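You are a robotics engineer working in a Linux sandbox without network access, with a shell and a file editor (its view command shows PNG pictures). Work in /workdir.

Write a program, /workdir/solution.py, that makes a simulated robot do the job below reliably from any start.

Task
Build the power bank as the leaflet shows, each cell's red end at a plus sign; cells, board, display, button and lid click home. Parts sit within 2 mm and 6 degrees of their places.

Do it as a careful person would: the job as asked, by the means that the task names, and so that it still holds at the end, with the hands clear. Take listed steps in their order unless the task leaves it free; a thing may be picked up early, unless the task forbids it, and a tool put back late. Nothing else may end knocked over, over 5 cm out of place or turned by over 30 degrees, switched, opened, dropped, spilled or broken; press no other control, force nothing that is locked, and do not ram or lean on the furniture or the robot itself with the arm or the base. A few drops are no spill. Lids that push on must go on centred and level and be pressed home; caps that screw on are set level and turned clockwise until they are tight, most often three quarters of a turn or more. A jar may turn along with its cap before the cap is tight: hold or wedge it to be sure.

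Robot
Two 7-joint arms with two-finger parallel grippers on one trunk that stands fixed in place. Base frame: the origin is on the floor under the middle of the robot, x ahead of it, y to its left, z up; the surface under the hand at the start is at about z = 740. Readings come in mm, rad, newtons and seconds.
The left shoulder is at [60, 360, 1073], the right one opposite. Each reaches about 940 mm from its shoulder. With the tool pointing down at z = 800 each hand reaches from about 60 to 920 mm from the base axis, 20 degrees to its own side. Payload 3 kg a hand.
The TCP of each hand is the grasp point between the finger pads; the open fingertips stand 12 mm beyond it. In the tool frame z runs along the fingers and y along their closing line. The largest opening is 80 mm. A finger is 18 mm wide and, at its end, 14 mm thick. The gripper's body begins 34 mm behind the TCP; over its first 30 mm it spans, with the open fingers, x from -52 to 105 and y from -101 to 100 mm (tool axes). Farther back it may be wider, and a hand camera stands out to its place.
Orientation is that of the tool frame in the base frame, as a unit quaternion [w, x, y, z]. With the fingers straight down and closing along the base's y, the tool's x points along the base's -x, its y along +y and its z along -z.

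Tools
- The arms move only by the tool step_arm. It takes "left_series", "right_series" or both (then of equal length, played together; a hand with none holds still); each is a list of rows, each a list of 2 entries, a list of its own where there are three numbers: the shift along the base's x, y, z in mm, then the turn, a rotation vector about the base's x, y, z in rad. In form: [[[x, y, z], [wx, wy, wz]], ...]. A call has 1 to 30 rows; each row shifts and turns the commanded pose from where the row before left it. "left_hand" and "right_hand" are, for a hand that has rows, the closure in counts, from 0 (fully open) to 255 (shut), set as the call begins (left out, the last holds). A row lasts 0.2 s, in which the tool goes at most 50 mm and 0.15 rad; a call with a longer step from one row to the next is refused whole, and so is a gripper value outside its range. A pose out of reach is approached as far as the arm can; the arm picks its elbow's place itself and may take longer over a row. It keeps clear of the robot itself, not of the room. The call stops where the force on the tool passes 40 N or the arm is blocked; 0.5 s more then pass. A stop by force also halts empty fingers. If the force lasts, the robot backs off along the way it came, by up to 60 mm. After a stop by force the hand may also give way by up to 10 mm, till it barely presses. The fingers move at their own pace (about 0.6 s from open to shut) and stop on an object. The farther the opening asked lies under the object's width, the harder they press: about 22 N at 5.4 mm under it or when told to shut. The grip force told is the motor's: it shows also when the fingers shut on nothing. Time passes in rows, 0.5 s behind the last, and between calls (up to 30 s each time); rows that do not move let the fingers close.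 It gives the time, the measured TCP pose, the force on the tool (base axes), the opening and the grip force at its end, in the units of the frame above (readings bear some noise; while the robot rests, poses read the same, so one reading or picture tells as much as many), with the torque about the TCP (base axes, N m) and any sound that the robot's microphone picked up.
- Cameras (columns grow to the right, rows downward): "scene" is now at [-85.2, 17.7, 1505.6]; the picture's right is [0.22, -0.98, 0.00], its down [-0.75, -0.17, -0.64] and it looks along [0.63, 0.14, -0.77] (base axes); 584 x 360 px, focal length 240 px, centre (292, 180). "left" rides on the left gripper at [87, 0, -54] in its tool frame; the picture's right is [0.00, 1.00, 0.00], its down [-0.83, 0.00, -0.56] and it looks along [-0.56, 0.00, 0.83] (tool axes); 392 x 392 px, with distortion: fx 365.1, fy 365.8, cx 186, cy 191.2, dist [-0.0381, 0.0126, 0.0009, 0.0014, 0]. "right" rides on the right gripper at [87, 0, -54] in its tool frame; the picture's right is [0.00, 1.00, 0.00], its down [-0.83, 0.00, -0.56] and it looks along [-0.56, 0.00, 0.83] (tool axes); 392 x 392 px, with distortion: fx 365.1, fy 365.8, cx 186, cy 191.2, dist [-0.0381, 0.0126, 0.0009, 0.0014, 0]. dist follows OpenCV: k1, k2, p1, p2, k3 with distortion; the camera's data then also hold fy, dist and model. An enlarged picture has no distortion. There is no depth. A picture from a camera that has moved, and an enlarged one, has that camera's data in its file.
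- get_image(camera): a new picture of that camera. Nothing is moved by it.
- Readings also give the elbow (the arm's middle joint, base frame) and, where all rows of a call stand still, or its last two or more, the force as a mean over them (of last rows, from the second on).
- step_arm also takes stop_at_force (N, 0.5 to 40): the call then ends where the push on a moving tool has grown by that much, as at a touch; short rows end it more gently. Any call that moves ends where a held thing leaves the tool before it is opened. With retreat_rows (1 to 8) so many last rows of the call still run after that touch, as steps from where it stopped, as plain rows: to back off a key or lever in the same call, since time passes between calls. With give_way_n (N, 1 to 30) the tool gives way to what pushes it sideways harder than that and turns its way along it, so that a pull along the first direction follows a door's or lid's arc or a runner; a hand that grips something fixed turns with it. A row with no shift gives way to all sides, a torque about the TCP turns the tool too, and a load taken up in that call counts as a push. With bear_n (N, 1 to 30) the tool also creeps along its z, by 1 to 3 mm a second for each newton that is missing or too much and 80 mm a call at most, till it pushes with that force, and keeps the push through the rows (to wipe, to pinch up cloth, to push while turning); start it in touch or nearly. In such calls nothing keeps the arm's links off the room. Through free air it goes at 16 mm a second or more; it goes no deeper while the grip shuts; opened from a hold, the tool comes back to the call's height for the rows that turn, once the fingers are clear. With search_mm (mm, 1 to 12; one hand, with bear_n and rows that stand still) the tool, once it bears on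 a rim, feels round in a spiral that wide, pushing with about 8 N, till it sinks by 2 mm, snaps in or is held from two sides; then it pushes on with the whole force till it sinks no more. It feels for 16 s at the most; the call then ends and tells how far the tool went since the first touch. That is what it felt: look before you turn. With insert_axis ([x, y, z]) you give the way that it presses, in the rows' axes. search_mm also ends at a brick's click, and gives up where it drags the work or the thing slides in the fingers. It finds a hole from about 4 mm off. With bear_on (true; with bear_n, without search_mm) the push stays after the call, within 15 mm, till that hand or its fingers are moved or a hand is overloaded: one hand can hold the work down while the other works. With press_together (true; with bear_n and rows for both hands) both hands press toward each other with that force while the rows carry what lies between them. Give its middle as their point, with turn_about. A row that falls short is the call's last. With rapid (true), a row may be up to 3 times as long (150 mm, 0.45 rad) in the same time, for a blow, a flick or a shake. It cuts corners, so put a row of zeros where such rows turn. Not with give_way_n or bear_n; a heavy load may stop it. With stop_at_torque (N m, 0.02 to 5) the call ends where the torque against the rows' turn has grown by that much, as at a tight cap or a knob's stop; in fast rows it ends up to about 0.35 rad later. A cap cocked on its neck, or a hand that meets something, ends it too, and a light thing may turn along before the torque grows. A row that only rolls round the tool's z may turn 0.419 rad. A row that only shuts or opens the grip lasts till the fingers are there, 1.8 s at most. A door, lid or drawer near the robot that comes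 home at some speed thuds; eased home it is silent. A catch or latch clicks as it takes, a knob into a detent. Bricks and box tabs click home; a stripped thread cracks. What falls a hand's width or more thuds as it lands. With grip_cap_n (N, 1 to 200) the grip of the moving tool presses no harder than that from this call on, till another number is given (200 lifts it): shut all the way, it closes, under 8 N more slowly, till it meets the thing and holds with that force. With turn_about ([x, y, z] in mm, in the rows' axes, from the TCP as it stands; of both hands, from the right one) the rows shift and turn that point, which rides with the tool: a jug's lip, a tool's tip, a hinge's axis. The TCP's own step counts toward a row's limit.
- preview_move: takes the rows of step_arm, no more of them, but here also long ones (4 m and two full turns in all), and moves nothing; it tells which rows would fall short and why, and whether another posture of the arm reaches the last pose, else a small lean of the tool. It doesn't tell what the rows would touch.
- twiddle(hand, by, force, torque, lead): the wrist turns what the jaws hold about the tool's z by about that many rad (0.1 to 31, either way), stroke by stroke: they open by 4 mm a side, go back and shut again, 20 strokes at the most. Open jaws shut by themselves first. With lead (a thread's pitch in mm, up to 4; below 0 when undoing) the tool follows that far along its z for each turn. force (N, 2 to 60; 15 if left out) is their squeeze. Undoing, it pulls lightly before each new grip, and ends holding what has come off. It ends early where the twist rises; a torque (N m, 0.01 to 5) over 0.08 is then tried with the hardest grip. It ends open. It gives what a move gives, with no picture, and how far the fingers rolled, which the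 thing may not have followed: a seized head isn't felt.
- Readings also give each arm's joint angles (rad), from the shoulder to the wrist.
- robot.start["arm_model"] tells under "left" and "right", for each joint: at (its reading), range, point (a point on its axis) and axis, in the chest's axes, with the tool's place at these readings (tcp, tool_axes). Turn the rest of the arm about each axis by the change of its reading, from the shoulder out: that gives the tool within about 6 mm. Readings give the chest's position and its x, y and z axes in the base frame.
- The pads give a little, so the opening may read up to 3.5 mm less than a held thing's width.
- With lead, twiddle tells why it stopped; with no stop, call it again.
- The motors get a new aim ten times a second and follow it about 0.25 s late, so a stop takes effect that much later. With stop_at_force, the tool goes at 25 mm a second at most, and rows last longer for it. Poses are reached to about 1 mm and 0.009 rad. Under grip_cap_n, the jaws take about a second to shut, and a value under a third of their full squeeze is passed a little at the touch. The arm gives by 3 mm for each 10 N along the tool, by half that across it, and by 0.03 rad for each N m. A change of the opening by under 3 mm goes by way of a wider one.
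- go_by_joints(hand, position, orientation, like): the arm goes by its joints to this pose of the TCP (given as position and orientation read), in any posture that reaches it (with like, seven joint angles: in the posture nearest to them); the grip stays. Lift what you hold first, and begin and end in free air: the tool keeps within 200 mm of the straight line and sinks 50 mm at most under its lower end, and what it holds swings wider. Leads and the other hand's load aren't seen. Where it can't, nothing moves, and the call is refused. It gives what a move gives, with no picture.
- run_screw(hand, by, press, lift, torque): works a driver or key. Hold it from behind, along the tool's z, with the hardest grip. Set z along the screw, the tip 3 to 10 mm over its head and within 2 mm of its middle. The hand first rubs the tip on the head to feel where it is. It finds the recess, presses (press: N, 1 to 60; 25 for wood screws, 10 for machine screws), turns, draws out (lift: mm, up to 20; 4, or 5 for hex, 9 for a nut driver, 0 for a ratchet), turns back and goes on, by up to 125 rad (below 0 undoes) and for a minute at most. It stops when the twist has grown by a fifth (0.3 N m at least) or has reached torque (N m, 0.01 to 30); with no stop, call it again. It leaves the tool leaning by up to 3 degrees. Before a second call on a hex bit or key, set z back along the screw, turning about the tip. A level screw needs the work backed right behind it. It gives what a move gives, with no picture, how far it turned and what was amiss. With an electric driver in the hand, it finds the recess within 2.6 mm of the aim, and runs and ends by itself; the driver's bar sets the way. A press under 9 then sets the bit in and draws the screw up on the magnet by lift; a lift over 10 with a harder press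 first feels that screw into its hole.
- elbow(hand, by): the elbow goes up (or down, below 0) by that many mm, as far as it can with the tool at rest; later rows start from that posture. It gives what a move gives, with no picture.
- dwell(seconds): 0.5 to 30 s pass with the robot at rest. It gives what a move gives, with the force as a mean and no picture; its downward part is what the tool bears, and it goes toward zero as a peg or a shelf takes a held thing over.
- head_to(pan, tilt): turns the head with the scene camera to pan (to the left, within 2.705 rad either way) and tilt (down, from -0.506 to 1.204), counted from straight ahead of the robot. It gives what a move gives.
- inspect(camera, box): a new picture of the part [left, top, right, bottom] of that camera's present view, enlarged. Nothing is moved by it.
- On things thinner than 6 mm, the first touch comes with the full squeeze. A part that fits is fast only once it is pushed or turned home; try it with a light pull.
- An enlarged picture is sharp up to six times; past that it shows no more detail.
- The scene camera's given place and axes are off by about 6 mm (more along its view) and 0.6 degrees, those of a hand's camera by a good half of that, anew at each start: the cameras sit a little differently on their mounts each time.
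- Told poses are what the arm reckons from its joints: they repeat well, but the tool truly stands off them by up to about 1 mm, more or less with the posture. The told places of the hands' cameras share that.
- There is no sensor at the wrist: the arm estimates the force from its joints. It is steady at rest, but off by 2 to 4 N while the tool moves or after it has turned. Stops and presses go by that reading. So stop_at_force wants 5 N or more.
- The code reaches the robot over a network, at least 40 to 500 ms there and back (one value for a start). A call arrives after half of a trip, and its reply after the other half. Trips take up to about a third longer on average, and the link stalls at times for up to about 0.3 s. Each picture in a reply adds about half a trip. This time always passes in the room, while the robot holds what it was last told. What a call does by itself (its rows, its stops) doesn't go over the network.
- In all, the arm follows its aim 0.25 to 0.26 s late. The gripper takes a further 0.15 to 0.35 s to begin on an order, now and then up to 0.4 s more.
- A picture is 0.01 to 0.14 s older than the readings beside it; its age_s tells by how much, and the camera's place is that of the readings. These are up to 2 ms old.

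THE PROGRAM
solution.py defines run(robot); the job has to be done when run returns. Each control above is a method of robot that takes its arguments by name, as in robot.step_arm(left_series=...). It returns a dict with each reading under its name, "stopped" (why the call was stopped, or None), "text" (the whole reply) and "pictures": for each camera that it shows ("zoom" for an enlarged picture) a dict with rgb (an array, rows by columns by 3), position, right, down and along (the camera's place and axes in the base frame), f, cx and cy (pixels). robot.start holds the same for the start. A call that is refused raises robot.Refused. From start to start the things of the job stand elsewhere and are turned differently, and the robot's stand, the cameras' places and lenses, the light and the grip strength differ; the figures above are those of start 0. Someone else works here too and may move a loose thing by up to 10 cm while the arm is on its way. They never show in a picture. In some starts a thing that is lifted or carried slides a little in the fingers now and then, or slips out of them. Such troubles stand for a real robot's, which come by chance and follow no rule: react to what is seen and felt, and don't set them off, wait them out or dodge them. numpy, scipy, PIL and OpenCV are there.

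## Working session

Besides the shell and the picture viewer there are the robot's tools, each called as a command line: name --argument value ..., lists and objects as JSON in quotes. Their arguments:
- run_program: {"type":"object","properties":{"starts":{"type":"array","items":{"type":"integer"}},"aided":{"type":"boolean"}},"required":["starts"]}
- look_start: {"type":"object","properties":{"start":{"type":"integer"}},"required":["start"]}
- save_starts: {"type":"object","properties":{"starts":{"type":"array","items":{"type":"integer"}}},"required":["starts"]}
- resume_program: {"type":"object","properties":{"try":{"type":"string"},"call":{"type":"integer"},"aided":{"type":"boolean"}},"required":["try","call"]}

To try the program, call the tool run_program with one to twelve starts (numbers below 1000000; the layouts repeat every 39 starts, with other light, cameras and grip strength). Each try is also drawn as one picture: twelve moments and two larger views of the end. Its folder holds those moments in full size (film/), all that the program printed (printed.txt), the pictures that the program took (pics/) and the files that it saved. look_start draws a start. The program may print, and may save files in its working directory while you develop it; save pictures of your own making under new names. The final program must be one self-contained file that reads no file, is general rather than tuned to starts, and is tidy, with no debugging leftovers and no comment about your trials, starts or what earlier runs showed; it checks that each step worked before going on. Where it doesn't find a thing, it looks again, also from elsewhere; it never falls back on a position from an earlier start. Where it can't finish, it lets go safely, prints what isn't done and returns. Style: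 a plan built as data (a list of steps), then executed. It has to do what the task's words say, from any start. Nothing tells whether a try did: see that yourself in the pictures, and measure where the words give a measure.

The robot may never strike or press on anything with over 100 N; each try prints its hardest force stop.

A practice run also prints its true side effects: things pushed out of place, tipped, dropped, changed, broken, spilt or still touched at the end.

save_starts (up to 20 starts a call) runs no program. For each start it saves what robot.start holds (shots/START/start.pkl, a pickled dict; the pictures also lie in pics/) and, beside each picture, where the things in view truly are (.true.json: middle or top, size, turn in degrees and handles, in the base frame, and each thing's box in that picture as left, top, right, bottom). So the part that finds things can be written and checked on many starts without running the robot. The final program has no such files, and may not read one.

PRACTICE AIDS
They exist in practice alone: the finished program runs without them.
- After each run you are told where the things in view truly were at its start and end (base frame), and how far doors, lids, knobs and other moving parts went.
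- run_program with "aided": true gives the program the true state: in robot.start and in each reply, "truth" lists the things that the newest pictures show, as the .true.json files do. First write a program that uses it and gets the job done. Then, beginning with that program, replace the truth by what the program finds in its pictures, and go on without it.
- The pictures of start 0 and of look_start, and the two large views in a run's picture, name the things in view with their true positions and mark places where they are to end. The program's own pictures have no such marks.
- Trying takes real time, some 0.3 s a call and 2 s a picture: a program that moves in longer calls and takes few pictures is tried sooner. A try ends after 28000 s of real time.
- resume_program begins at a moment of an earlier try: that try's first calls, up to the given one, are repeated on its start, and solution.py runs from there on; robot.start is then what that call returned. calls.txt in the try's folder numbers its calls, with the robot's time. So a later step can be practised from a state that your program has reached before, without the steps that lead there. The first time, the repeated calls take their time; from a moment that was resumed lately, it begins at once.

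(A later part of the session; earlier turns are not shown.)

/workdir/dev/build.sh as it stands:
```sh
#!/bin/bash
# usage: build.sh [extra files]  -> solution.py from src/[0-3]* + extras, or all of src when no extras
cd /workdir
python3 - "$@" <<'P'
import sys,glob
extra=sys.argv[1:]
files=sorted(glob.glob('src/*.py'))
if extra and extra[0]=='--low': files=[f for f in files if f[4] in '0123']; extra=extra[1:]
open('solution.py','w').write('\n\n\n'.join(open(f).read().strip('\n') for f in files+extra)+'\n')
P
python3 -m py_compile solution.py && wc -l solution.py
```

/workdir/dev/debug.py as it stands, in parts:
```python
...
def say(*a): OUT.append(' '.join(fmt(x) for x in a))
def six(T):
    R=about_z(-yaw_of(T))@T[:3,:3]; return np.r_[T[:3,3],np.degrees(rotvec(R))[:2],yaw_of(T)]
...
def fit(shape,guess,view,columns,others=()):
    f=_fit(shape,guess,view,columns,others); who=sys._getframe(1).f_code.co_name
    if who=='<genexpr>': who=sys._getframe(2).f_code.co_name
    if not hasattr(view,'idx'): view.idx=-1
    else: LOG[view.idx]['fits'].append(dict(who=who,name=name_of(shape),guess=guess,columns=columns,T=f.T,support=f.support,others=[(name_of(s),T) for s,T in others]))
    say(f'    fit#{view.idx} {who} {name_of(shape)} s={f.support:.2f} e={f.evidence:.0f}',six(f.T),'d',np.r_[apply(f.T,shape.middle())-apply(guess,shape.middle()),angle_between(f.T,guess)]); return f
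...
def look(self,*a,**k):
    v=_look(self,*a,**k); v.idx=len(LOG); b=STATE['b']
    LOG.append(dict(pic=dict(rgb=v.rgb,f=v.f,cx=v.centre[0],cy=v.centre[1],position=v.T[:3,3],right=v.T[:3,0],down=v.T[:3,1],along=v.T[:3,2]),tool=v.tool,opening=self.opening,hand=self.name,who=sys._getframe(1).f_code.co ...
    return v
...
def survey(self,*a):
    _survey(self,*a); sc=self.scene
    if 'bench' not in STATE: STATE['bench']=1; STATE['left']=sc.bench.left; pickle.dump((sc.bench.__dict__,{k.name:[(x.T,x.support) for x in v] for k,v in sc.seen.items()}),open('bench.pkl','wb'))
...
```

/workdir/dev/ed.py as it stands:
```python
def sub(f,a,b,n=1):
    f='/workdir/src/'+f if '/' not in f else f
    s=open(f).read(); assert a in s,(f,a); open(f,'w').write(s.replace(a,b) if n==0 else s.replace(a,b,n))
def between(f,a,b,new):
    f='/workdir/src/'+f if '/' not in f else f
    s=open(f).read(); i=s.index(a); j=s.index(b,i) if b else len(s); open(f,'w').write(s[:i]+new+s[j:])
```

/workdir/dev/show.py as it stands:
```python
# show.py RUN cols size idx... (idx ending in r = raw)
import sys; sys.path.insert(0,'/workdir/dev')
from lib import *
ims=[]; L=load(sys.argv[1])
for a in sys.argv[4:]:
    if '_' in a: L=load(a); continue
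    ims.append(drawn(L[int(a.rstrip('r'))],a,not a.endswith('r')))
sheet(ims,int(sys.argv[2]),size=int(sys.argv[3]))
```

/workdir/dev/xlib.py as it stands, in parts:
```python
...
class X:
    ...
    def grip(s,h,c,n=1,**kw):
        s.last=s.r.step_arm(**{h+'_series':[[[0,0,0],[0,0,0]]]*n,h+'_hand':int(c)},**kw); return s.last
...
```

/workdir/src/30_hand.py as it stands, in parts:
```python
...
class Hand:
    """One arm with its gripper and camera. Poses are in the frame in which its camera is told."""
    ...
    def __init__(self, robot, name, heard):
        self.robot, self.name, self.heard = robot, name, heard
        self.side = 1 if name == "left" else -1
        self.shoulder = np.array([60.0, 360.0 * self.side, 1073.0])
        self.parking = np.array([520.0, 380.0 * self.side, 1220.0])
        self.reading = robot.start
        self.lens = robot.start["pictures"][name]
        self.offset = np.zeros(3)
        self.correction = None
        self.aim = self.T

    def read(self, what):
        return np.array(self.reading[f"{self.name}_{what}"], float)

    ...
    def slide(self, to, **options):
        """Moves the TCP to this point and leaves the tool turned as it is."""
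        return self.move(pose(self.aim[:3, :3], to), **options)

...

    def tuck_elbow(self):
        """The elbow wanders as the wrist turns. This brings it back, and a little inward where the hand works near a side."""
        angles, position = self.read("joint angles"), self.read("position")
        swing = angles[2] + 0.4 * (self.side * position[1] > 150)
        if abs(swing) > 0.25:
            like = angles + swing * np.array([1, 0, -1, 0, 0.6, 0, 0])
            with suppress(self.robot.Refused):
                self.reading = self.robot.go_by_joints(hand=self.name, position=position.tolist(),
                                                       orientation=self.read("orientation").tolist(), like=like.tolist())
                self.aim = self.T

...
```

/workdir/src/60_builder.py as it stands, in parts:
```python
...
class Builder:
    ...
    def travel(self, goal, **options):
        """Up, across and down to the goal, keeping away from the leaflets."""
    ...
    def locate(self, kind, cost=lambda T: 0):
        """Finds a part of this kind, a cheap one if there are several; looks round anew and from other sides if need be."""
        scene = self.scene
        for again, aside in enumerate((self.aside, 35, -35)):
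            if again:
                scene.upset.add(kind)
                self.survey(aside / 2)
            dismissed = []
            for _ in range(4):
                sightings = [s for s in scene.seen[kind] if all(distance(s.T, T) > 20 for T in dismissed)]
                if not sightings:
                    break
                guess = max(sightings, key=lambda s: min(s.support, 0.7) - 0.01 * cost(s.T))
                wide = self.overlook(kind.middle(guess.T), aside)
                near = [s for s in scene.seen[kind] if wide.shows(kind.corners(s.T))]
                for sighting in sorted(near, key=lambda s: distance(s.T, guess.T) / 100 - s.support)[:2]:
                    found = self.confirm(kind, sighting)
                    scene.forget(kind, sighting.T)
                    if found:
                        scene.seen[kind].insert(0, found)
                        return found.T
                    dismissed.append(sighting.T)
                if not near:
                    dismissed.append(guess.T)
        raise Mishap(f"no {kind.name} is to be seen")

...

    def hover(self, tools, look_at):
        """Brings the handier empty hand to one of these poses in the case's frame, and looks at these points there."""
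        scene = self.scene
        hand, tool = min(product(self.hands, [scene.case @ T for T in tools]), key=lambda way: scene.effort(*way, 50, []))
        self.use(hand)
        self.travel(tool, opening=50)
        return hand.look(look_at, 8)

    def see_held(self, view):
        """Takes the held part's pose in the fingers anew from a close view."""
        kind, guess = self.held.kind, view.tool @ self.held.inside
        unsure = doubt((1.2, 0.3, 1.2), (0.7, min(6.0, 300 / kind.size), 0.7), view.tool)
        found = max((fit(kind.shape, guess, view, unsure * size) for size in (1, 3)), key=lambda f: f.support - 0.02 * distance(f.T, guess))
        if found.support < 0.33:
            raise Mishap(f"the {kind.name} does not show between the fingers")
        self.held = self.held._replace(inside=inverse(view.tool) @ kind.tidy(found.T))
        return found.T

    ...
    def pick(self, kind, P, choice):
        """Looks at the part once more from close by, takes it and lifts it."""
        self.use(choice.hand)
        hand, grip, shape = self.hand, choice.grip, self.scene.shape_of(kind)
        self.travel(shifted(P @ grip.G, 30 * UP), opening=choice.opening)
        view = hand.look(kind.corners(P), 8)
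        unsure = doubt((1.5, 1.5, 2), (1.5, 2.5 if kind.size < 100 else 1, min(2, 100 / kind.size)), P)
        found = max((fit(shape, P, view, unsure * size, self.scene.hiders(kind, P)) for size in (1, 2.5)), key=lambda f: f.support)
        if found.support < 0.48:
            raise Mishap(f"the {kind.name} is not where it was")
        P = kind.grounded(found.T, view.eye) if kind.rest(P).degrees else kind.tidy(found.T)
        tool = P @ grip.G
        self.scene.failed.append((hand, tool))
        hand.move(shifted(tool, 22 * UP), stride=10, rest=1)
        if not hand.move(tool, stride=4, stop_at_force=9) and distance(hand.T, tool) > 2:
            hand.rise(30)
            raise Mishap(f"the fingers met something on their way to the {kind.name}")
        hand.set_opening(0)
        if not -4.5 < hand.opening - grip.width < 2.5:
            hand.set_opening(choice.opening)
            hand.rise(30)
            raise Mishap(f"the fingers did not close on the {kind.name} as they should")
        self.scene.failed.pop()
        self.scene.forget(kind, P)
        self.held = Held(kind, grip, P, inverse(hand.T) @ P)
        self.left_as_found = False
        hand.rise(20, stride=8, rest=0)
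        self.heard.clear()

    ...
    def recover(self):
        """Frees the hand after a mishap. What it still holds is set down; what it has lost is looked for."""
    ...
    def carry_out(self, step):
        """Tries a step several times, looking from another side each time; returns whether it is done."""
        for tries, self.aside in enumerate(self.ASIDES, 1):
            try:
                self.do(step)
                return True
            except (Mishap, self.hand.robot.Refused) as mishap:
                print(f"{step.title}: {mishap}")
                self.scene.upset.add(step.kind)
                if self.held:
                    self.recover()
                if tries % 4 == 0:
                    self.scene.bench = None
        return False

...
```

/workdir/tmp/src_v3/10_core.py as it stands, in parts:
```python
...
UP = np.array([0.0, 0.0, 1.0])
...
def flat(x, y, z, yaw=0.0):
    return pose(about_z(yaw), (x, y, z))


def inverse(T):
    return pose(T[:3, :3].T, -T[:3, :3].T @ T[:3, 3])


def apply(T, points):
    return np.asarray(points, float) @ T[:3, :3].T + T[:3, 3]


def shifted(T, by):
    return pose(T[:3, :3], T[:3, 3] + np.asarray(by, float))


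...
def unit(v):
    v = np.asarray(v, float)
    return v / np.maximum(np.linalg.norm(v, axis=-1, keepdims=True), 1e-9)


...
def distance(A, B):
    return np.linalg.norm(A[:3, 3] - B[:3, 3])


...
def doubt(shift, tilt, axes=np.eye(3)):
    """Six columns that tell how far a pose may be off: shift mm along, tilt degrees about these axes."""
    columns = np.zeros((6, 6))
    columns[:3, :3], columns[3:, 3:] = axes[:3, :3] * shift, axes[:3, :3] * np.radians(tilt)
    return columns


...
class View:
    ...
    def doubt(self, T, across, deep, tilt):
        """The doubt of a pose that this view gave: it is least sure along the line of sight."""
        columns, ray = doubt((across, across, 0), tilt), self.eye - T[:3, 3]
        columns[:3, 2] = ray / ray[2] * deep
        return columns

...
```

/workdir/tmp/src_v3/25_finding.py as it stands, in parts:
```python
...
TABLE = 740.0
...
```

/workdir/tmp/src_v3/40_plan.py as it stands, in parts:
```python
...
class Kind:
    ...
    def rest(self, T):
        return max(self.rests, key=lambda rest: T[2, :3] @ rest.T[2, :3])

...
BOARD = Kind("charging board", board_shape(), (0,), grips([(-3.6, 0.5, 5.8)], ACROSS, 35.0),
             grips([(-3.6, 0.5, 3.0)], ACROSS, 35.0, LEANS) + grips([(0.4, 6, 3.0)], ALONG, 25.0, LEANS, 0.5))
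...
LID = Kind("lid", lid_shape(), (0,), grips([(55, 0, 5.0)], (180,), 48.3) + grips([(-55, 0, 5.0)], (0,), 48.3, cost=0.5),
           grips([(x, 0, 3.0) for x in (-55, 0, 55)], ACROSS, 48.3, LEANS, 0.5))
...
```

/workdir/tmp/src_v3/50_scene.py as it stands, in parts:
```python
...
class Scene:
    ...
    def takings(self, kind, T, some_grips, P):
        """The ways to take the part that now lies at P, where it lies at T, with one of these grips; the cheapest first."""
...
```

View /workdir/tmp/v.png

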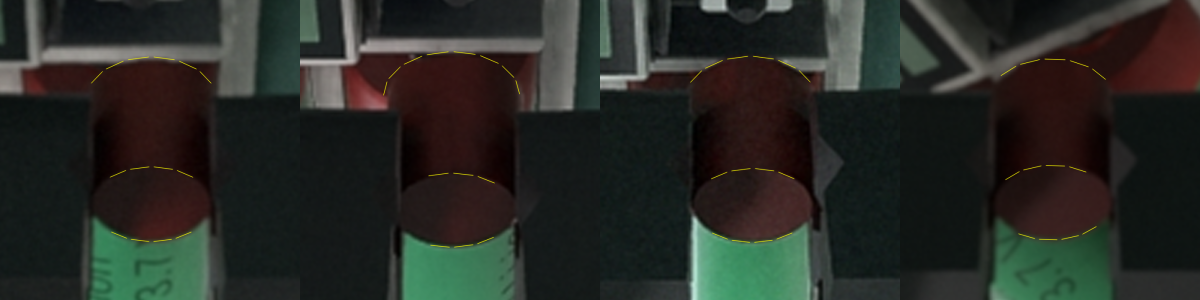

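```bash
cd /workdir && python3 - <<'P'
import sys; sys.path.insert(0,'dev')
from ed import *
sub('30_hand.py',"np.array([520.0, 380.0 * self.side, 1220.0])","np.array([640.0, 370.0 * self.side, 1220.0])")
between('30_hand.py','    def tuck_elbow','            with suppress(self.robot','''    def tuck_elbow(self):
        """The elbow wanders aside as the wrist turns. High over the table, this brings it back with the tool at rest."""
        angles, position = self.read("joint angles"), self.read("position")
        if abs(angles[2]) > 0.2 and position[2] > TABLE + 110:
            like = angles + angles[2] * np.array([1, 0, -1, 0, 0.6, 0, 0])
''')
between('60_builder.py','''        scene = self.scene
        for size in (1.5, 4.5):''','    def hover','''        scene, fits = self.scene, []
        for size in (1.5, 4.5):
            if not fits or fits[0].support < 0.48:
                fits.append(fit(scene.assembly, scene.case, view, doubt((size, size, 1.2), (0.1, 0.1, 0.6 * size)), others))
        found = max(fits, key=lambda f: f.support - 0.01 * distance(f.T, scene.case))
        shows = found.support > 0.28 and found.evidence > 15
        if shows:
            scene.case = found.T
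        return shows

''')
sub('60_builder.py',"if found.support < 0.33:","if found.support < 0.33 and found.evidence < 0:")
sub('60_builder.py',"""        self.travel(shifted(P @ grip.G, 30 * UP), opening=choice.opening)
""","""        if self.scene.bench.left - P[1, 3] < 250:
            self.travel(shifted(P @ grip.G, 115 * UP), opening=choice.opening)
            hand.tuck_elbow()
        self.travel(shifted(P @ grip.G, 30 * UP), opening=choice.opening)
""")
sub('60_builder.py',"""                    self.recover()
""","""                    self.recover()
                self.hand.tuck_elbow()
""")
P
dev/build.sh dev/debug.py
```

```text
1885 solution.py
```

run_program --starts '[85,78]'

```text
start 85: the program ran to its end; ended at 661 s after 349 calls; force stops 0; side effects: none; picture: runs/039_start85/film.png
truly, at the start (base frame, mm): power bank case middle [638.0, 9.0, 747.0], turned 36.0 degrees; contact bridge middle [664.0, -228.0, 752.0], turned -85.0 degrees; port plate middle [667.0, -270.0, 753.0], turned -85.0 degrees; torch plate middle [671.0, -312.0, 753.0], turned -85.0 degrees; round cell middle [444.0, 192.0, 753.0], turned -5.0 degrees; round cell middle [431.0, 67.0, 749.0], turned -162.0 degrees; round cell middle [573.0, 217.0, 753.0], turned -100.0 degrees; round cell middle [722.0, 149.0, 749.0], turned -80.0 degrees; charging board middle [376.0, -69.0, 747.0], turned -41.0 degrees; charge display middle [595.0, -306.0, 754.0], turned -85.0 degrees; button cap middle [526.0, -281.0, 756.0], turned -85.0 degrees; power bank lid middle [505.0, -61.0, 747.0], turned 88.0 degrees; fittings board middle [598.0, -275.0, 745.0], turned -85.0 degrees; cell board middle [548.0, 221.0, 746.0], turned -100.0 degrees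; round loudspeaker middle [588.0, -452.0, 754.0], turned -90.0 degrees; power bank leaflet middle [861.0, -2.0, 873.0], turned -85.0 degrees
truly, at the end (base frame, mm): power bank case middle [642.0, 6.0, 747.0], turned 89.0 degrees; port plate middle [644.0, 94.0, 751.0], turned -91.0 degrees; torch plate middle [640.0, -82.0, 751.0], turned -91.0 degrees; round cell middle [631.0, 27.0, 751.0], turned 89.0 degrees; round cell middle [654.0, 26.0, 751.0], turned 89.0 degrees; charge display middle [638.0, 73.0, 758.0], turned -89.0 degrees; button cap middle [657.0, 73.0, 760.0], turned -43.0 degrees; power bank lid middle [642.0, 6.0, 758.0], turned 89.0 degrees
seated 11 t=661 wall-elbow 191 back 3

start 78: the program ran to its end; ended at 714 s after 382 calls; force stops 0; side effects: none; picture: runs/039_start78/film.png
truly, at the start (base frame, mm): power bank case middle [644.0, 148.0, 747.0], turned 173.0 degrees; contact bridge middle [571.0, -90.0, 752.0], turned -115.0 degrees; port plate middle [553.0, -128.0, 753.0], turned -115.0 degrees; torch plate middle [535.0, -166.0, 753.0], turned -115.0 degrees; round cell middle [473.0, 328.0, 749.0], turned 124.0 degrees; round cell middle [415.0, 346.0, 749.0], turned -165.0 degrees; round cell middle [663.0, 264.0, 752.0], turned -96.0 degrees; round cell middle [757.0, 325.0, 751.0], turned 179.0 degrees; charging board middle [467.0, 205.0, 760.0], turned 152.0 degrees; charge display middle [472.0, -123.0, 754.0], turned -115.0 degrees; button cap middle [425.0, -68.0, 756.0], turned -115.0 degrees; power bank lid middle [456.0, 197.0, 747.0], turned -99.0 degrees; torch lamp middle [538.0, -302.0, 754.0], turned -90.0 degrees; fittings board middle [490.0, -98.0, 745.0], turned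 -115.0 degrees; main board middle [475.0, -340.0, 752.0], turned -90.0 degrees; round loudspeaker middle [588.0, -302.0, 754.0], turned -90.0 degrees
truly, at the end (base frame, mm): power bank case middle [617.0, 136.0, 747.0], turned 120.0 degrees; port plate middle [573.0, 212.0, 751.0], turned -60.0 degrees; round cell middle [617.0, 159.0, 751.0], turned 120.0 degrees; round cell middle [597.0, 149.0, 751.0], turned 120.0 degrees; round cell middle [652.0, 98.0, 751.0], turned 120.0 degrees; round cell middle [633.0, 87.0, 751.0], turned 120.0 degrees; charge display middle [579.0, 190.0, 758.0], turned -61.0 degrees; button cap middle [595.0, 200.0, 760.0], turned -95.0 degrees; power bank lid middle [618.0, 136.0, 758.0], turned 120.0 degrees
seated 11 t=714 wall-elbow 325 back 4
```

```bash
cd /workdir; rm -rf tmp/src_v3; cp -r src tmp/src_v3
```

```text
(no output)
```

run_program --starts '[97,98,99,100,101,102,103,105,108,109,111,114]'

```text
start 97: the program ran to its end; ended at 666 s after 355 calls; force stops 0; side effects: none; picture: runs/040_start97/film.png
truly, at the start (base frame, mm): power bank case middle [446.0, -39.0, 747.0], turned 98.0 degrees; contact bridge middle [720.0, -132.0, 752.0], turned -101.0 degrees; port plate middle [712.0, -173.0, 753.0], turned -101.0 degrees; torch plate middle [704.0, -215.0, 753.0], turned -101.0 degrees; round cell middle [545.0, 311.0, 752.0], turned -142.0 degrees; round cell middle [712.0, 48.0, 749.0], turned -81.0 degrees; round cell middle [690.0, 312.0, 753.0], turned -99.0 degrees; round cell middle [727.0, 168.0, 749.0], turned -70.0 degrees; charging board middle [647.0, 67.0, 747.0], turned 53.0 degrees; charge display middle [633.0, -189.0, 754.0], turned -101.0 degrees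; button cap middle [572.0, -147.0, 756.0], turned -101.0 degrees; power bank lid middle [545.0, 136.0, 747.0], turned -88.0 degrees; torch lamp middle [588.0, -352.0, 754.0], turned -90.0 degrees; round loudspeaker middle [638.0, -352.0, 754.0], turned -90.0 degrees; main board middle [525.0, -390.0, 752.0], turned -90.0 degrees; earpiece middle [588.0, -390.0, 753.0], turned -90.0 degrees
truly, at the end (base frame, mm): power bank case middle [453.0, -33.0, 747.0], turned 90.0 degrees; port plate middle [454.0, 55.0, 751.0], turned -90.0 degrees; round cell middle [442.0, -83.0, 751.0], turned 90.0 degrees; round cell middle [442.0, -13.0, 751.0], turned 90.0 degrees; round cell middle [464.0, -82.0, 751.0], turned 90.0 degrees; round cell middle [464.0, -12.0, 751.0], turned 90.0 degrees; charging board middle [454.0, 37.0, 753.0], turned 90.0 degrees; charge display middle [448.0, 34.0, 758.0], turned -90.0 degrees; button cap middle [467.0, 33.0, 760.0], turned -65.0 degrees; power bank lid middle [453.0, -33.0, 758.0], turned 90.0 degrees
seated 11 t=666 wall-elbow 285 back 4

start 98: the program ran to its end; ended at 733 s after 400 calls; force stops 0; side effects: none; picture: runs/040_start98/film.png
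truly, at the start (base frame, mm): power bank case middle [682.0, 133.0, 747.0], turned -66.0 degrees; contact bridge middle [632.0, -58.0, 752.0], turned -93.0 degrees; port plate middle [630.0, -100.0, 753.0], turned -93.0 degrees; torch plate middle [628.0, -142.0, 753.0], turned -93.0 degrees; round cell middle [508.0, 247.0, 751.0], turned -117.0 degrees; round cell middle [585.0, 375.0, 752.0], turned 73.0 degrees; round cell middle [650.0, 324.0, 753.0], turned -80.0 degrees; round cell middle [744.0, 293.0, 753.0], turned 150.0 degrees; charging board middle [684.0, -144.0, 749.0], turned 27.0 degrees; charge display middle [553.0, -126.0, 754.0], turned -93.0 degrees; power bank lid middle [504.0, 106.0, 747.0], turned -89.0 degrees; torch lamp middle [588.0, -352.0, 754.0], turned -90.0 degrees; round loudspeaker middle [638.0, -352.0, 754.0], turned -90.0 degrees; fittings board middle [560.0, -97.0, 745.0], turned -93.0 degrees; earpiece middle [588.0, -390.0, 753.0], turned -90.0 degrees; vibration motor middle [638.0, -390.0, 754.0], turned -90.0 degrees
truly, at the end (base frame, mm): power bank case middle [653.0, 94.0, 747.0], turned -60.0 degrees; port plate middle [696.0, 17.0, 751.0], turned -60.0 degrees; round cell middle [619.0, 131.0, 751.0], turned -60.0 degrees; round cell middle [638.0, 141.0, 751.0], turned -60.0 degrees; round cell middle [673.0, 81.0, 751.0], turned -60.0 degrees; round cell middle [653.0, 70.0, 751.0], turned -60.0 degrees; charge display middle [691.0, 39.0, 758.0], turned -60.0 degrees; button cap middle [674.0, 29.0, 760.0], turned -44.0 degrees; power bank lid middle [653.0, 94.0, 758.0], turned -60.0 degrees
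second far cell: the left hand stopped on its way: stopped in row 10 (left hand): the held thing left the tool; the commanded pose is now the measured one
first near cell: the left hand stopped on its way: stopped in row 7 (left hand): the held thing left the tool; the commanded pose is now the measured one
seated 11 t=732 wall-elbow 287 back -4

start 99: the program ran to its end; ended at 993 s after 475 calls; force stops 0; side effects: none; picture: runs/040_start99/film.png
truly, at the start (base frame, mm): power bank case middle [785.0, 21.0, 747.0], turned 119.0 degrees; contact bridge middle [703.0, -186.0, 752.0], turned -87.0 degrees; port plate middle [705.0, -228.0, 753.0], turned -87.0 degrees; torch plate middle [707.0, -270.0, 753.0], turned -87.0 degrees; round cell middle [497.0, 240.0, 749.0], turned 102.0 degrees; round cell middle [639.0, 113.0, 749.0], turned 67.0 degrees; round cell middle [659.0, 307.0, 752.0], turned -129.0 degrees; round cell middle [756.0, 346.0, 749.0], turned -24.0 degrees; charging board middle [675.0, -316.0, 749.0], turned -50.0 degrees; charge display middle [632.0, -262.0, 754.0], turned -87.0 degrees; button cap middle [563.0, -235.0, 756.0], turned -87.0 degrees; power bank lid middle [604.0, -39.0, 747.0], turned -110.0 degrees; fittings board middle [635.0, -232.0, 745.0], turned -87.0 degrees; torch lamp middle [638.0, -402.0, 754.0], turned -90.0 degrees; main board middle [575.0, -440.0, 752.0], turned -90.0 degrees; round loudspeaker middle [688.0, -402.0, 754.0], turned -90.0 degrees
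truly, at the end (base frame, mm): power bank case middle [543.0, 50.0, 747.0], turned 74.0 degrees; port plate middle [566.0, 135.0, 751.0], turned 75.0 degrees; round cell middle [519.0, 4.0, 751.0], turned 74.0 degrees; round cell middle [559.0, 66.0, 751.0], turned 74.0 degrees; round cell middle [540.0, -1.0, 751.0], turned 74.0 degrees; round cell middle [537.0, 72.0, 751.0], turned 74.0 degrees; charge display middle [555.0, 115.0, 758.0], turned -105.0 degrees; button cap middle [573.0, 110.0, 760.0], turned -60.0 degrees; power bank lid middle [543.0, 49.0, 758.0], turned 75.0 degrees
second near cell: the left hand stopped on its way: stopped in row 8 (left hand): the held thing left the tool; the commanded pose is now the measured one
port plate: the right hand stopped on its way: stopped in row 10 (right hand): the held thing left the tool; the commanded pose is now the measured one
port plate: the fingers did not close on the port plate as they should
port plate: the left hand stopped on its way: stopped in row 20 (left hand): the held thing left the tool; the commanded pose is now the measured one
lid: the left hand stopped on its way: stopped in row 8 (left hand): the held thing left the tool; the commanded pose is now the measured one
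seated 11 t=993 wall-elbow 223 back 1

start 100: the program ran to its end; ended at 707 s after 366 calls; force stops 0; side effects: none; picture: runs/040_start100/film.png
truly, at the start (base frame, mm): power bank case middle [648.0, -48.0, 747.0], turned 173.0 degrees; contact bridge middle [681.0, -211.0, 752.0], turned -92.0 degrees; port plate middle [680.0, -253.0, 753.0], turned -92.0 degrees; torch plate middle [678.0, -295.0, 753.0], turned -92.0 degrees; round cell middle [398.0, 229.0, 749.0], turned 76.0 degrees; round cell middle [566.0, 265.0, 749.0], turned 13.0 degrees; round cell middle [614.0, 262.0, 749.0], turned -147.0 degrees; round cell middle [748.0, 109.0, 749.0], turned -133.0 degrees; charging board middle [582.0, -136.0, 747.0], turned 161.0 degrees; charge display middle [603.0, -280.0, 754.0], turned -92.0 degrees; button cap middle [538.0, -247.0, 756.0], turned -92.0 degrees; power bank lid middle [473.0, -48.0, 747.0], turned 87.0 degrees; cell board middle [592.0, 157.0, 746.0], turned -103.0 degrees; fittings board middle [610.0, -250.0, 745.0], turned -92.0 degrees; torch lamp middle [588.0, -452.0, 754.0], turned -90.0 degrees; round loudspeaker middle [638.0, -452.0, 754.0], turned -90.0 degrees
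truly, at the end (base frame, mm): power bank case middle [627.0, -5.0, 747.0], turned 135.0 degrees; port plate middle [564.0, 57.0, 751.0], turned -44.0 degrees; round cell middle [605.0, 1.0, 751.0], turned 135.0 degrees; round cell middle [655.0, -48.0, 751.0], turned 135.0 degrees; round cell middle [621.0, 17.0, 751.0], turned 135.0 degrees; charging board middle [577.0, 44.0, 753.0], turned 135.0 degrees; charge display middle [576.0, 37.0, 758.0], turned -44.0 degrees; button cap middle [589.0, 51.0, 760.0], turned -33.0 degrees; power bank lid middle [627.0, -5.0, 758.0], turned 136.0 degrees
contact bridge: the case is not where it was
seated 11 t=707 wall-elbow 203 back -1

start 101: the program ran to its end; ended at 872 s after 451 calls; force stops 0; side effects: none; picture: runs/040_start101/film.png
truly, at the start (base frame, mm): power bank case middle [731.0, 151.0, 747.0], turned -149.0 degrees; contact bridge middle [703.0, -61.0, 752.0], turned -88.0 degrees; port plate middle [704.0, -103.0, 753.0], turned -88.0 degrees; torch plate middle [706.0, -145.0, 753.0], turned -88.0 degrees; round cell middle [498.0, 252.0, 749.0], turned 164.0 degrees; round cell middle [623.0, 518.0, 749.0], turned 165.0 degrees; round cell middle [646.0, 249.0, 749.0], turned 7.0 degrees; round cell middle [780.0, 275.0, 749.0], turned 111.0 degrees; charging board middle [542.0, -63.0, 751.0], turned -107.0 degrees; charge display middle [630.0, -136.0, 754.0], turned -88.0 degrees; button cap middle [562.0, -108.0, 756.0], turned -88.0 degrees; power bank lid middle [547.0, 125.0, 747.0], turned -93.0 degrees; torch lamp middle [638.0, -302.0, 754.0], turned -90.0 degrees; cell board middle [621.0, 388.0, 746.0], turned -107.0 degrees; main board middle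 [575.0, -340.0, 752.0], turned -90.0 degrees; round loudspeaker middle [688.0, -302.0, 754.0], turned -90.0 degrees
truly, at the end (base frame, mm): power bank case middle [678.0, 77.0, 747.0], turned -58.0 degrees; port plate middle [725.0, 3.0, 751.0], turned -58.0 degrees; round cell middle [698.0, 65.0, 751.0], turned -58.0 degrees; round cell middle [680.0, 53.0, 751.0], turned -58.0 degrees; round cell middle [661.0, 125.0, 751.0], turned -58.0 degrees; round cell middle [642.0, 114.0, 751.0], turned -58.0 degrees; charge display middle [718.0, 24.0, 758.0], turned -59.0 degrees; button cap middle [702.0, 14.0, 760.0], turned -28.0 degrees; power bank lid middle [678.0, 78.0, 758.0], turned -58.0 degrees
second near cell: the cell is not where it was
second near cell: the left hand stopped on its way: stopped in row 17 (left hand): the held thing left the tool; the commanded pose is now the measured one
second near cell: no hand can reach the cell
second near cell: no hand can reach the cell
seated 11 t=872 wall-elbow 255 back 1

start 102: the program ran to its end; ended at 864 s after 462 calls; force stops 0; side effects: none; picture: runs/040_start102/film.png
truly, at the start (base frame, mm): power bank case middle [665.0, 113.0, 747.0], turned 96.0 degrees; contact bridge middle [630.0, -55.0, 752.0], turned -66.0 degrees; port plate middle [648.0, -93.0, 753.0], turned -66.0 degrees; torch plate middle [665.0, -131.0, 753.0], turned -66.0 degrees; round cell middle [388.0, 421.0, 749.0], turned -80.0 degrees; round cell middle [468.0, 461.0, 749.0], turned -75.0 degrees; round cell middle [534.0, 441.0, 749.0], turned -155.0 degrees; round cell middle [745.0, 422.0, 749.0], turned 74.0 degrees; charging board middle [402.0, 65.0, 747.0], turned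 3.0 degrees; charge display middle [592.0, -151.0, 754.0], turned -66.0 degrees; button cap middle [518.0, -151.0, 756.0], turned -66.0 degrees; power bank lid middle [528.0, 147.0, 747.0], turned 120.0 degrees; fittings board middle [584.0, -122.0, 745.0], turned -66.0 degrees; torch lamp middle [538.0, -302.0, 754.0], turned -90.0 degrees; round loudspeaker middle [588.0, -302.0, 754.0], turned -90.0 degrees; main board middle [475.0, -340.0, 752.0], turned -90.0 degrees
truly, at the end (base frame, mm): power bank case middle [575.0, 9.0, 747.0], turned 18.0 degrees; port plate middle [659.0, 36.0, 751.0], turned -162.0 degrees; round cell middle [592.0, 27.0, 751.0], turned 18.0 degrees; round cell middle [598.0, 5.0, 751.0], turned 18.0 degrees; round cell middle [524.0, 5.0, 751.0], turned 18.0 degrees; charge display middle [636.0, 35.0, 758.0], turned -162.0 degrees; button cap middle [642.0, 17.0, 760.0], turned -89.0 degrees; power bank lid middle [575.0, 9.0, 758.0], turned 18.0 degrees
display: the right hand stopped on its way: stopped in row 9 (right hand): the held thing left the tool; the commanded pose is now the measured one
display: the display is not where it was
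button: the left hand stopped on its way: stopped in row 10 (left hand): the held thing left the tool; the commanded pose is now the measured one
seated 11 t=864 wall-elbow 237 back 3

start 103: the program ran to its end; ended at 638 s after 360 calls; force stops 0; side effects: none; picture: runs/040_start103/film.png
truly, at the start (base frame, mm): power bank case middle [758.0, -1.0, 747.0], turned 113.0 degrees; contact bridge middle [662.0, -189.0, 752.0], turned -86.0 degrees; port plate middle [665.0, -231.0, 753.0], turned -86.0 degrees; torch plate middle [667.0, -273.0, 753.0], turned -86.0 degrees; round cell middle [457.0, 284.0, 749.0], turned 17.0 degrees; round cell middle [564.0, 11.0, 749.0], turned -171.0 degrees; round cell middle [767.0, 297.0, 749.0], turned -60.0 degrees; round cell middle [699.0, 215.0, 749.0], turned 0.0 degrees; charging board middle [483.0, -26.0, 747.0], turned -10.0 degrees; charge display middle [592.0, -266.0, 754.0], turned -86.0 degrees; button cap middle [523.0, -240.0, 756.0], turned -86.0 degrees; power bank lid middle [615.0, -49.0, 747.0], turned 61.0 degrees; fittings board middle [595.0, -235.0, 745.0], turned -86.0 degrees; cell board middle [528.0, 137.0, 746.0], turned -77.0 degrees; round loudspeaker middle [638.0, -452.0, 754.0], turned -90.0 degrees; main board middle [525.0, -490.0, 752.0], turned -90.0 degrees
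truly, at the end (base frame, mm): power bank case middle [443.0, -163.0, 747.0], turned 91.0 degrees; port plate middle [442.0, -75.0, 751.0], turned -89.0 degrees; round cell middle [454.0, -142.0, 751.0], turned 91.0 degrees; round cell middle [432.0, -142.0, 751.0], turned 91.0 degrees; charge display middle [436.0, -96.0, 758.0], turned -89.0 degrees; button cap middle [455.0, -96.0, 760.0], turned -50.0 degrees; power bank lid middle [443.0, -163.0, 758.0], turned 91.0 degrees
second far cell: the left hand stopped on its way: stopped in row 10 (left hand): the held thing left the tool; the commanded pose is now the measured one
seated 11 t=638 wall-elbow 185 back 4

start 105: the program ran to its end; ended at 590 s after 337 calls; force stops 0; side effects: none; picture: runs/040_start105/film.png
truly, at the start (base frame, mm): power bank case middle [714.0, -68.0, 747.0], turned -60.0 degrees; contact bridge middle [735.0, -259.0, 752.0], turned -110.0 degrees; port plate middle [721.0, -299.0, 753.0], turned -110.0 degrees; torch plate middle [707.0, -338.0, 753.0], turned -110.0 degrees; round cell middle [536.0, 220.0, 752.0], turned 29.0 degrees; round cell middle [562.0, 304.0, 749.0], turned -117.0 degrees; round cell middle [669.0, 259.0, 752.0], turned -95.0 degrees; round cell middle [787.0, 303.0, 749.0], turned -153.0 degrees; charging board middle [511.0, -138.0, 747.0], turned 54.0 degrees; charge display middle [640.0, -302.0, 754.0], turned -110.0 degrees; button cap middle [587.0, -251.0, 756.0], turned -110.0 degrees; power bank lid middle [558.0, -15.0, 747.0], turned -97.0 degrees; fittings board middle [655.0, -275.0, 745.0], turned -110.0 degrees; cell board middle [660.0, 200.0, 746.0], turned -90.0 degrees; torch lamp middle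 [638.0, -452.0, 754.0], turned -90.0 degrees; main board middle [575.0, -490.0, 752.0], turned -90.0 degrees
truly, at the end (base frame, mm): power bank case middle [676.0, 19.0, 747.0], turned -75.0 degrees; port plate middle [699.0, -66.0, 751.0], turned -75.0 degrees; round cell middle [652.0, 64.0, 751.0], turned -75.0 degrees; round cell middle [692.0, 2.0, 751.0], turned -75.0 degrees; round cell middle [671.0, -4.0, 751.0], turned -75.0 degrees; round cell middle [674.0, 69.0, 751.0], turned -75.0 degrees; charge display middle [699.0, -43.0, 758.0], turned -77.0 degrees; button cap middle [681.0, -48.0, 760.0], turned -120.0 degrees; power bank lid middle [676.0, 20.0, 758.0], turned -75.0 degrees
seated 11 t=590 wall-elbow 191 back 3

start 108: the program ran to its end; ended at 710 s after 352 calls; force stops 0; side effects: none; picture: runs/040_start108/film.png
truly, at the start (base frame, mm): power bank case middle [588.0, -14.0, 747.0], turned 0.0 degrees; contact bridge middle [629.0, -171.0, 752.0], turned -81.0 degrees; port plate middle [635.0, -213.0, 753.0], turned -81.0 degrees; torch plate middle [641.0, -254.0, 753.0], turned -81.0 degrees; round cell middle [542.0, 237.0, 753.0], turned 27.0 degrees; round cell middle [501.0, 392.0, 749.0], turned -144.0 degrees; round cell middle [614.0, 254.0, 752.0], turned 92.0 degrees; round cell middle [516.0, 76.0, 749.0], turned -104.0 degrees; charging board middle [429.0, -74.0, 747.0], turned 38.0 degrees; charge display middle [566.0, -254.0, 754.0], turned -81.0 degrees; power bank lid middle [433.0, 71.0, 747.0], turned -87.0 degrees; power bank leaflet middle [837.0, 74.0, 873.0], turned -94.0 degrees; fittings board middle [566.0, -224.0, 745.0], turned -81.0 degrees; round loudspeaker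 middle [588.0, -402.0, 754.0], turned -90.0 degrees; torch lamp middle [538.0, -402.0, 754.0], turned -90.0 degrees; cell board middle [569.0, 296.0, 746.0], turned -66.0 degrees
truly, at the end (base frame, mm): power bank case middle [557.0, -5.0, 747.0], turned 45.0 degrees; port plate middle [619.0, 57.0, 751.0], turned -135.0 degrees; round cell middle [580.0, 2.0, 751.0], turned 45.0 degrees; round cell middle [529.0, -48.0, 751.0], turned 45.0 degrees; round cell middle [564.0, 18.0, 751.0], turned 45.0 degrees; charge display middle [600.0, 46.0, 758.0], turned -135.0 degrees; button cap middle [613.0, 32.0, 760.0], turned -93.0 degrees; power bank lid middle [557.0, -5.0, 758.0], turned 45.0 degrees
seated 11 t=710 wall-elbow 239 back 4

start 109: the program ran to its end; ended at 630 s after 343 calls; force stops 0; side effects: none; picture: runs/040_start109/film.png
truly, at the start (base frame, mm): power bank case middle [593.0, 45.0, 747.0], turned 79.0 degrees; contact bridge middle [639.0, -145.0, 752.0], turned -80.0 degrees; port plate middle [646.0, -186.0, 753.0], turned -80.0 degrees; torch plate middle [654.0, -227.0, 753.0], turned -80.0 degrees; round cell middle [480.0, 242.0, 749.0], turned -72.0 degrees; round cell middle [610.0, 228.0, 753.0], turned -96.0 degrees; round cell middle [731.0, 61.0, 749.0], turned -174.0 degrees; round cell middle [742.0, 151.0, 749.0], turned -52.0 degrees; charging board middle [484.0, 29.0, 760.0], turned 91.0 degrees; charge display middle [578.0, -229.0, 754.0], turned -80.0 degrees; button cap middle [506.0, -211.0, 756.0], turned -80.0 degrees; power bank lid middle [479.0, 6.0, 747.0], turned -73.0 degrees; cell board middle [610.0, 250.0, 746.0], turned -90.0 degrees; torch lamp middle [588.0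, -402.0, 754.0], turned -90.0 degrees; main board middle [525.0, -440.0, 752.0], turned -90.0 degrees; fittings board middle [577.0, -198.0, 745.0], turned -80.0 degrees
truly, at the end (base frame, mm): power bank case middle [596.0, 45.0, 747.0], turned 80.0 degrees; port plate middle [612.0, 131.0, 751.0], turned -100.0 degrees; round cell middle [598.0, -6.0, 751.0], turned 80.0 degrees; round cell middle [610.0, 63.0, 751.0], turned 80.0 degrees; round cell middle [589.0, 67.0, 751.0], turned 80.0 degrees; charging board middle [608.0, 114.0, 753.0], turned 80.0 degrees; charge display middle [602.0, 111.0, 758.0], turned -101.0 degrees; button cap middle [621.0, 108.0, 760.0], turned -32.0 degrees; power bank lid middle [596.0, 44.0, 758.0], turned 80.0 degrees
seated 11 t=630 wall-elbow 241 back 1

start 111: the program ran to its end; ended at 1055 s after 616 calls; force stops 0; side effects: none; picture: runs/040_start111/film.png
truly, at the start (base frame, mm): power bank case middle [670.0, 67.0, 747.0], turned -170.0 degrees; contact bridge middle [624.0, -174.0, 752.0], turned -85.0 degrees; port plate middle [628.0, -216.0, 753.0], turned -85.0 degrees; torch plate middle [631.0, -258.0, 753.0], turned -85.0 degrees; round cell middle [500.0, 281.0, 752.0], turned -20.0 degrees; round cell middle [589.0, 175.0, 749.0], turned 67.0 degrees; round cell middle [644.0, 306.0, 753.0], turned -84.0 degrees; round cell middle [695.0, 156.0, 749.0], turned 77.0 degrees; charging board middle [470.0, -79.0, 758.0], turned -163.0 degrees; charge display middle [555.0, -252.0, 754.0], turned -85.0 degrees; power bank lid middle [492.0, 11.0, 747.0], turned 60.0 degrees; cell board middle [619.0, 304.0, 746.0], turned -84.0 degrees; fittings board middle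 [558.0, -222.0, 745.0], turned -85.0 degrees; torch lamp middle [588.0, -402.0, 754.0], turned -90.0 degrees; round loudspeaker middle [638.0, -402.0, 754.0], turned -90.0 degrees; main board middle [525.0, -440.0, 752.0], turned -90.0 degrees
truly, at the end (base frame, mm): power bank case middle [665.0, -25.0, 747.0], turned -141.0 degrees; contact bridge middle [677.0, -15.0, 750.0], turned -140.0 degrees; port plate middle [628.0, -216.0, 753.0], turned -85.0 degrees; torch plate middle [631.0, -258.0, 753.0], turned -85.0 degrees; round cell middle [696.0, 15.0, 751.0], turned -141.0 degrees; round cell middle [711.0, -1.0, 751.0], turned -141.0 degrees; round cell middle [657.0, -46.0, 751.0], turned -141.0 degrees; round cell middle [642.0, -29.0, 751.0], turned -141.0 degrees; charging board middle [459.0, -20.0, 758.0], turned -152.0 degrees; power bank lid middle [465.0, 72.0, 747.0], turned 70.0 degrees
charging board: the right hand stopped on its way: stopped in row 11 (right hand): the held thing left the tool; the commanded pose is now the measured one
charging board: the charging board does not go into its place
charging board: the charging board does not go into its place
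charging board: the charging board left the fingers
charging board: the charging board does not go into its place
charging board: the charging board does not go into its place
charging board: the charging board does not go into its place
charging board: the charging board does not go into its place
charging board: the charging board does not go into its place
seated 5 t=1054 wall-elbow 220 back -1

start 114: the program ran to its end; ended at 691 s after 371 calls; force stops 0; side effects: none; picture: runs/040_start114/film.png
truly, at the start (base frame, mm): power bank case middle [695.0, -15.0, 747.0], turned -82.0 degrees; contact bridge middle [763.0, -177.0, 752.0], turned -86.0 degrees; port plate middle [766.0, -219.0, 753.0], turned -86.0 degrees; torch plate middle [769.0, -261.0, 753.0], turned -86.0 degrees; round cell middle [459.0, 312.0, 749.0], turned 129.0 degrees; round cell middle [599.0, 281.0, 753.0], turned -88.0 degrees; round cell middle [635.0, 208.0, 751.0], turned 98.0 degrees; round cell middle [711.0, 157.0, 749.0], turned 13.0 degrees; charging board middle [468.0, -99.0, 747.0], turned -115.0 degrees; charge display middle [693.0, -254.0, 754.0], turned -86.0 degrees; button cap middle [624.0, -229.0, 756.0], turned -86.0 degrees; power bank lid middle [584.0, 61.0, 747.0], turned 84.0 degrees; cell board middle [624.0, 282.0, 746.0], turned -88.0 degrees; fittings board middle [696.0, -224.0, 745.0], turned -86.0 degrees; torch lamp middle [638.0, -402.0, 754.0], turned -90.0 degrees; main board middle [575.0, -440.0, 752.0], turned -90.0 degrees
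truly, at the end (base frame, mm): power bank case middle [677.0, -22.0, 747.0], turned -106.0 degrees; port plate middle [653.0, -107.0, 751.0], turned -106.0 degrees; round cell middle [701.0, 22.0, 751.0], turned -106.0 degrees; round cell middle [660.0, -39.0, 751.0], turned -106.0 degrees; round cell middle [682.0, -45.0, 751.0], turned -106.0 degrees; charge display middle [664.0, -87.0, 758.0], turned -106.0 degrees; button cap middle [646.0, -82.0, 760.0], turned -84.0 degrees; power bank lid middle [677.0, -22.0, 758.0], turned -106.0 degrees
seated 11 t=691 wall-elbow 215 back 1
```

```bash
cd /workdir; grep -v "settle\|survey\|calib\|see_case\|see_held" runs/040_start111/trace.txt | grep -v "play" | awk '!(/fit#/ && $1==last){print} {last=$1}' | sed -n '/===== charging/,$p' | cut -c1-130 | head -52
```

```text
===== charging board t=312
  confirm charging board (0.64 rest 0 [471.0 -78.36 758.3] [0.56 0.05 -162.5])
    fit#52 pick charging board s=0.72 e=112 [470.8 -78.84 751.4 0.85 0.10 -162.6] d [-0.29 -0.39 -0.34 0.32]
  picked charging board right cost 1.05 w 33.90 twist -61.95
  !! travel the right hand stopped on its way: stopped in row 11 (right hand): the held thing left the tool; the commanded pose is
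===== charging board t=341
  confirm charging board (0.49 rest 0 [544.5 -47.26 769.9] [10.80 9.69 -151.2])
    fit#56 pick charging board s=0.72 e=116 [545.9 -48.00 763.3 11.35 9.48 -151.4] d [-0.18 -0.12 -0.26 0.65]
  picked charging board right cost 0.43 w 33.90 twist -50.44
  inhand [-0.63 -0.18 -0.63 -0.75 0.24 0.59]
  aligned [-0.49 0.31 22.13 -0.06 -0.08 0.12]
  release at 1.00
  lowered [-0.41 -0.18 18.83 -0.06 -0.08 0.12]
  inhand [-0.73 -0.17 -0.67 -0.85 0.34 0.53]
  aligned [0.21 -0.27 22.07 -0.14 -0.05 -0.17]
  release at 1.00
  lowered [0.08 -0.52 19.07 -0.14 -0.05 -0.17]
  inhand [-0.78 -0.19 -0.71 -0.79 0.35 0.57]
  aligned [-0.78 -0.14 22.35 0.14 0.33 0.21]
  release at 1.00
  lowered [0.45 0.21 18.65 0.14 0.33 0.21]
  inhand [-0.73 -0.17 -0.60 -0.94 0.39 0.50]
  aligned [0.32 0.16 21.76 -0.02 -0.25 -0.10]
  release at 1.00
  lowered [-0.80 -0.22 19.05 -0.02 -0.25 -0.10]
  !! set_in the charging board does not go into its place
  lowered [-0.28 0.60 15.61 -0.16 0.18 -0.17]
===== charging board t=390
  confirm charging board (0.58 rest 0 [523.4 -102.2 769.4] [10.93 9.85 -149.7])
    fit#63 pick charging board s=0.69 e=101 [523.8 -102.5 762.8 10.43 8.45 -150.1] d [-1.09 0.28 -0.25 1.54]
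  picked charging board left cost 3.45 w 33.90 twist -61.19
  inhand [0.25 -0.17 -0.43 -0.05 0.29 0.79]
  inhand [0.03 -0.13 -0.23 0.03 0.43 0.98]
  aligned [-0.06 0.17 21.87 -0.03 0.18 0.00]
  release at 1.00
  lowered [0.06 0.58 19.07 -0.03 0.18 0.00]
  inhand [0.29 -0.18 -0.36 -0.25 0.35 0.80]
  inhand [0.43 -0.15 -0.46 -0.33 0.31 0.76]
  aligned [-0.81 0.34 22.08 0.03 -0.06 0.11]
  release at 1.00
  lowered [-0.38 0.46 18.89 0.03 -0.06 0.11]
  inhand [0.23 -0.25 -0.20 -0.69 0.61 0.81]
  aligned [0.75 -0.65 21.88 0.26 -0.04 -0.29]
  release at 1.00
  lowered [0.03 -0.30 18.77 0.26 -0.04 -0.29]
  inhand [0.28 -0.29 -0.16 -1.03 0.82 0.70]
  aligned [-0.77 -0.26 21.81 -0.20 -0.39 0.17]
  release at 1.00
  lowered [0.10 -0.11 19.51 -0.27 -0.25 0.17]
  !! set_in the charging board does not go into its place
  lowered [-0.25 0.24 0.61 -0.22 0.40 0.16]
===== charging board t=459
```

```bash
cd /workdir && python3 dev/show.py 040_start111 3 400 50r 52 54r 56 57 63
```

```text
(no output)
```

View /workdir/tmp/v.png

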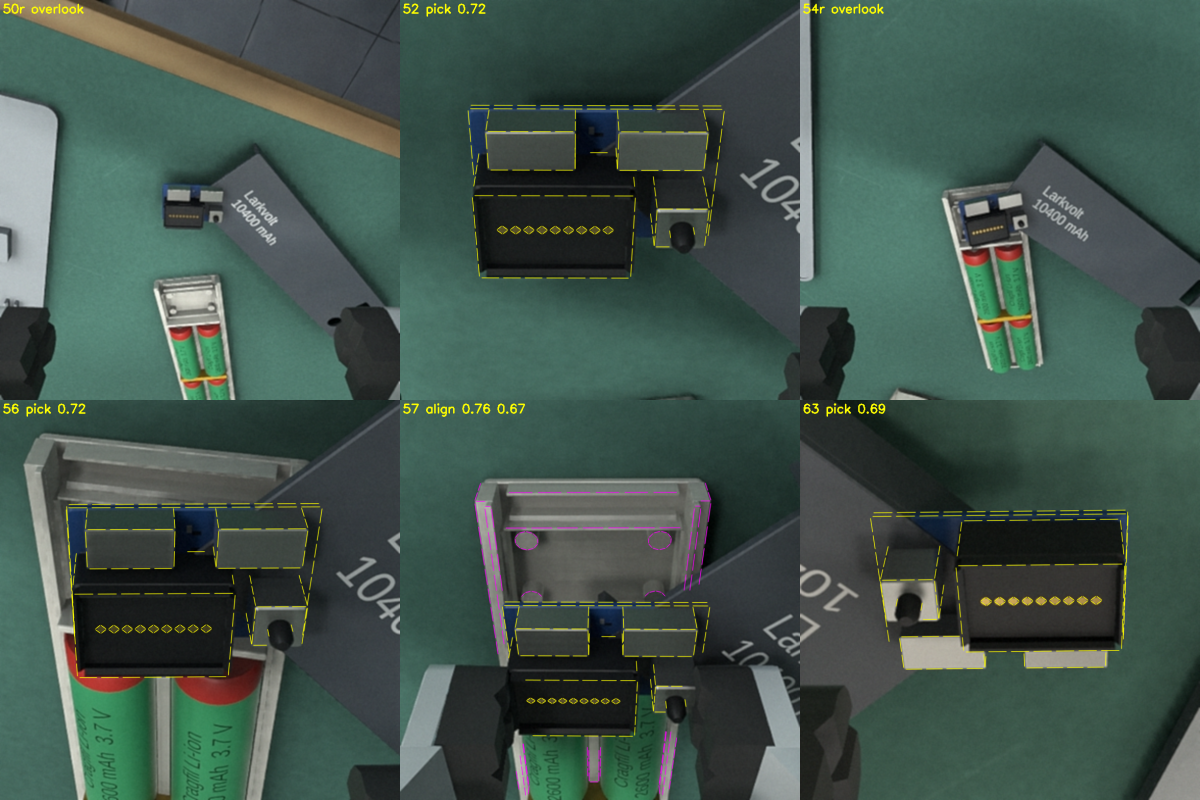

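```bash
cd /workdir && cat > dev/exp10.py <<'E'
def build(b):
    b.survey(); sc=b.scene; sc.case=flat(670,67,740,-170)
    L=b.locate(LID); P=b.locate(BOARD); say('board in lid frame',six(inverse(L)@P))
    c=sc.takings(BOARD,P,BOARD.setting,P)[0]
    rise=Hand.rise; Hand.rise=lambda *a,**k:None
    b.pick(BOARD,P,c); Hand.rise=rise; h=b.hand
    h.look()
    for k in range(6):
        h.rise(-2,stop_at_force=25,stride=1); h.look(apply(h.T,[(0,0,10)]),50)
    away=unit((P[:3,3]-L[:3,3])*[1,1,0])
    h.slide(h.aim[:3,3]+25*away+1*UP,stride=3,stop_at_force=25); h.look()
    h.rise(30); h.look()
Builder.build=build
E
dev/build.sh dev/debug.py dev/exp10.py
```

```text
1900 solution.py
```

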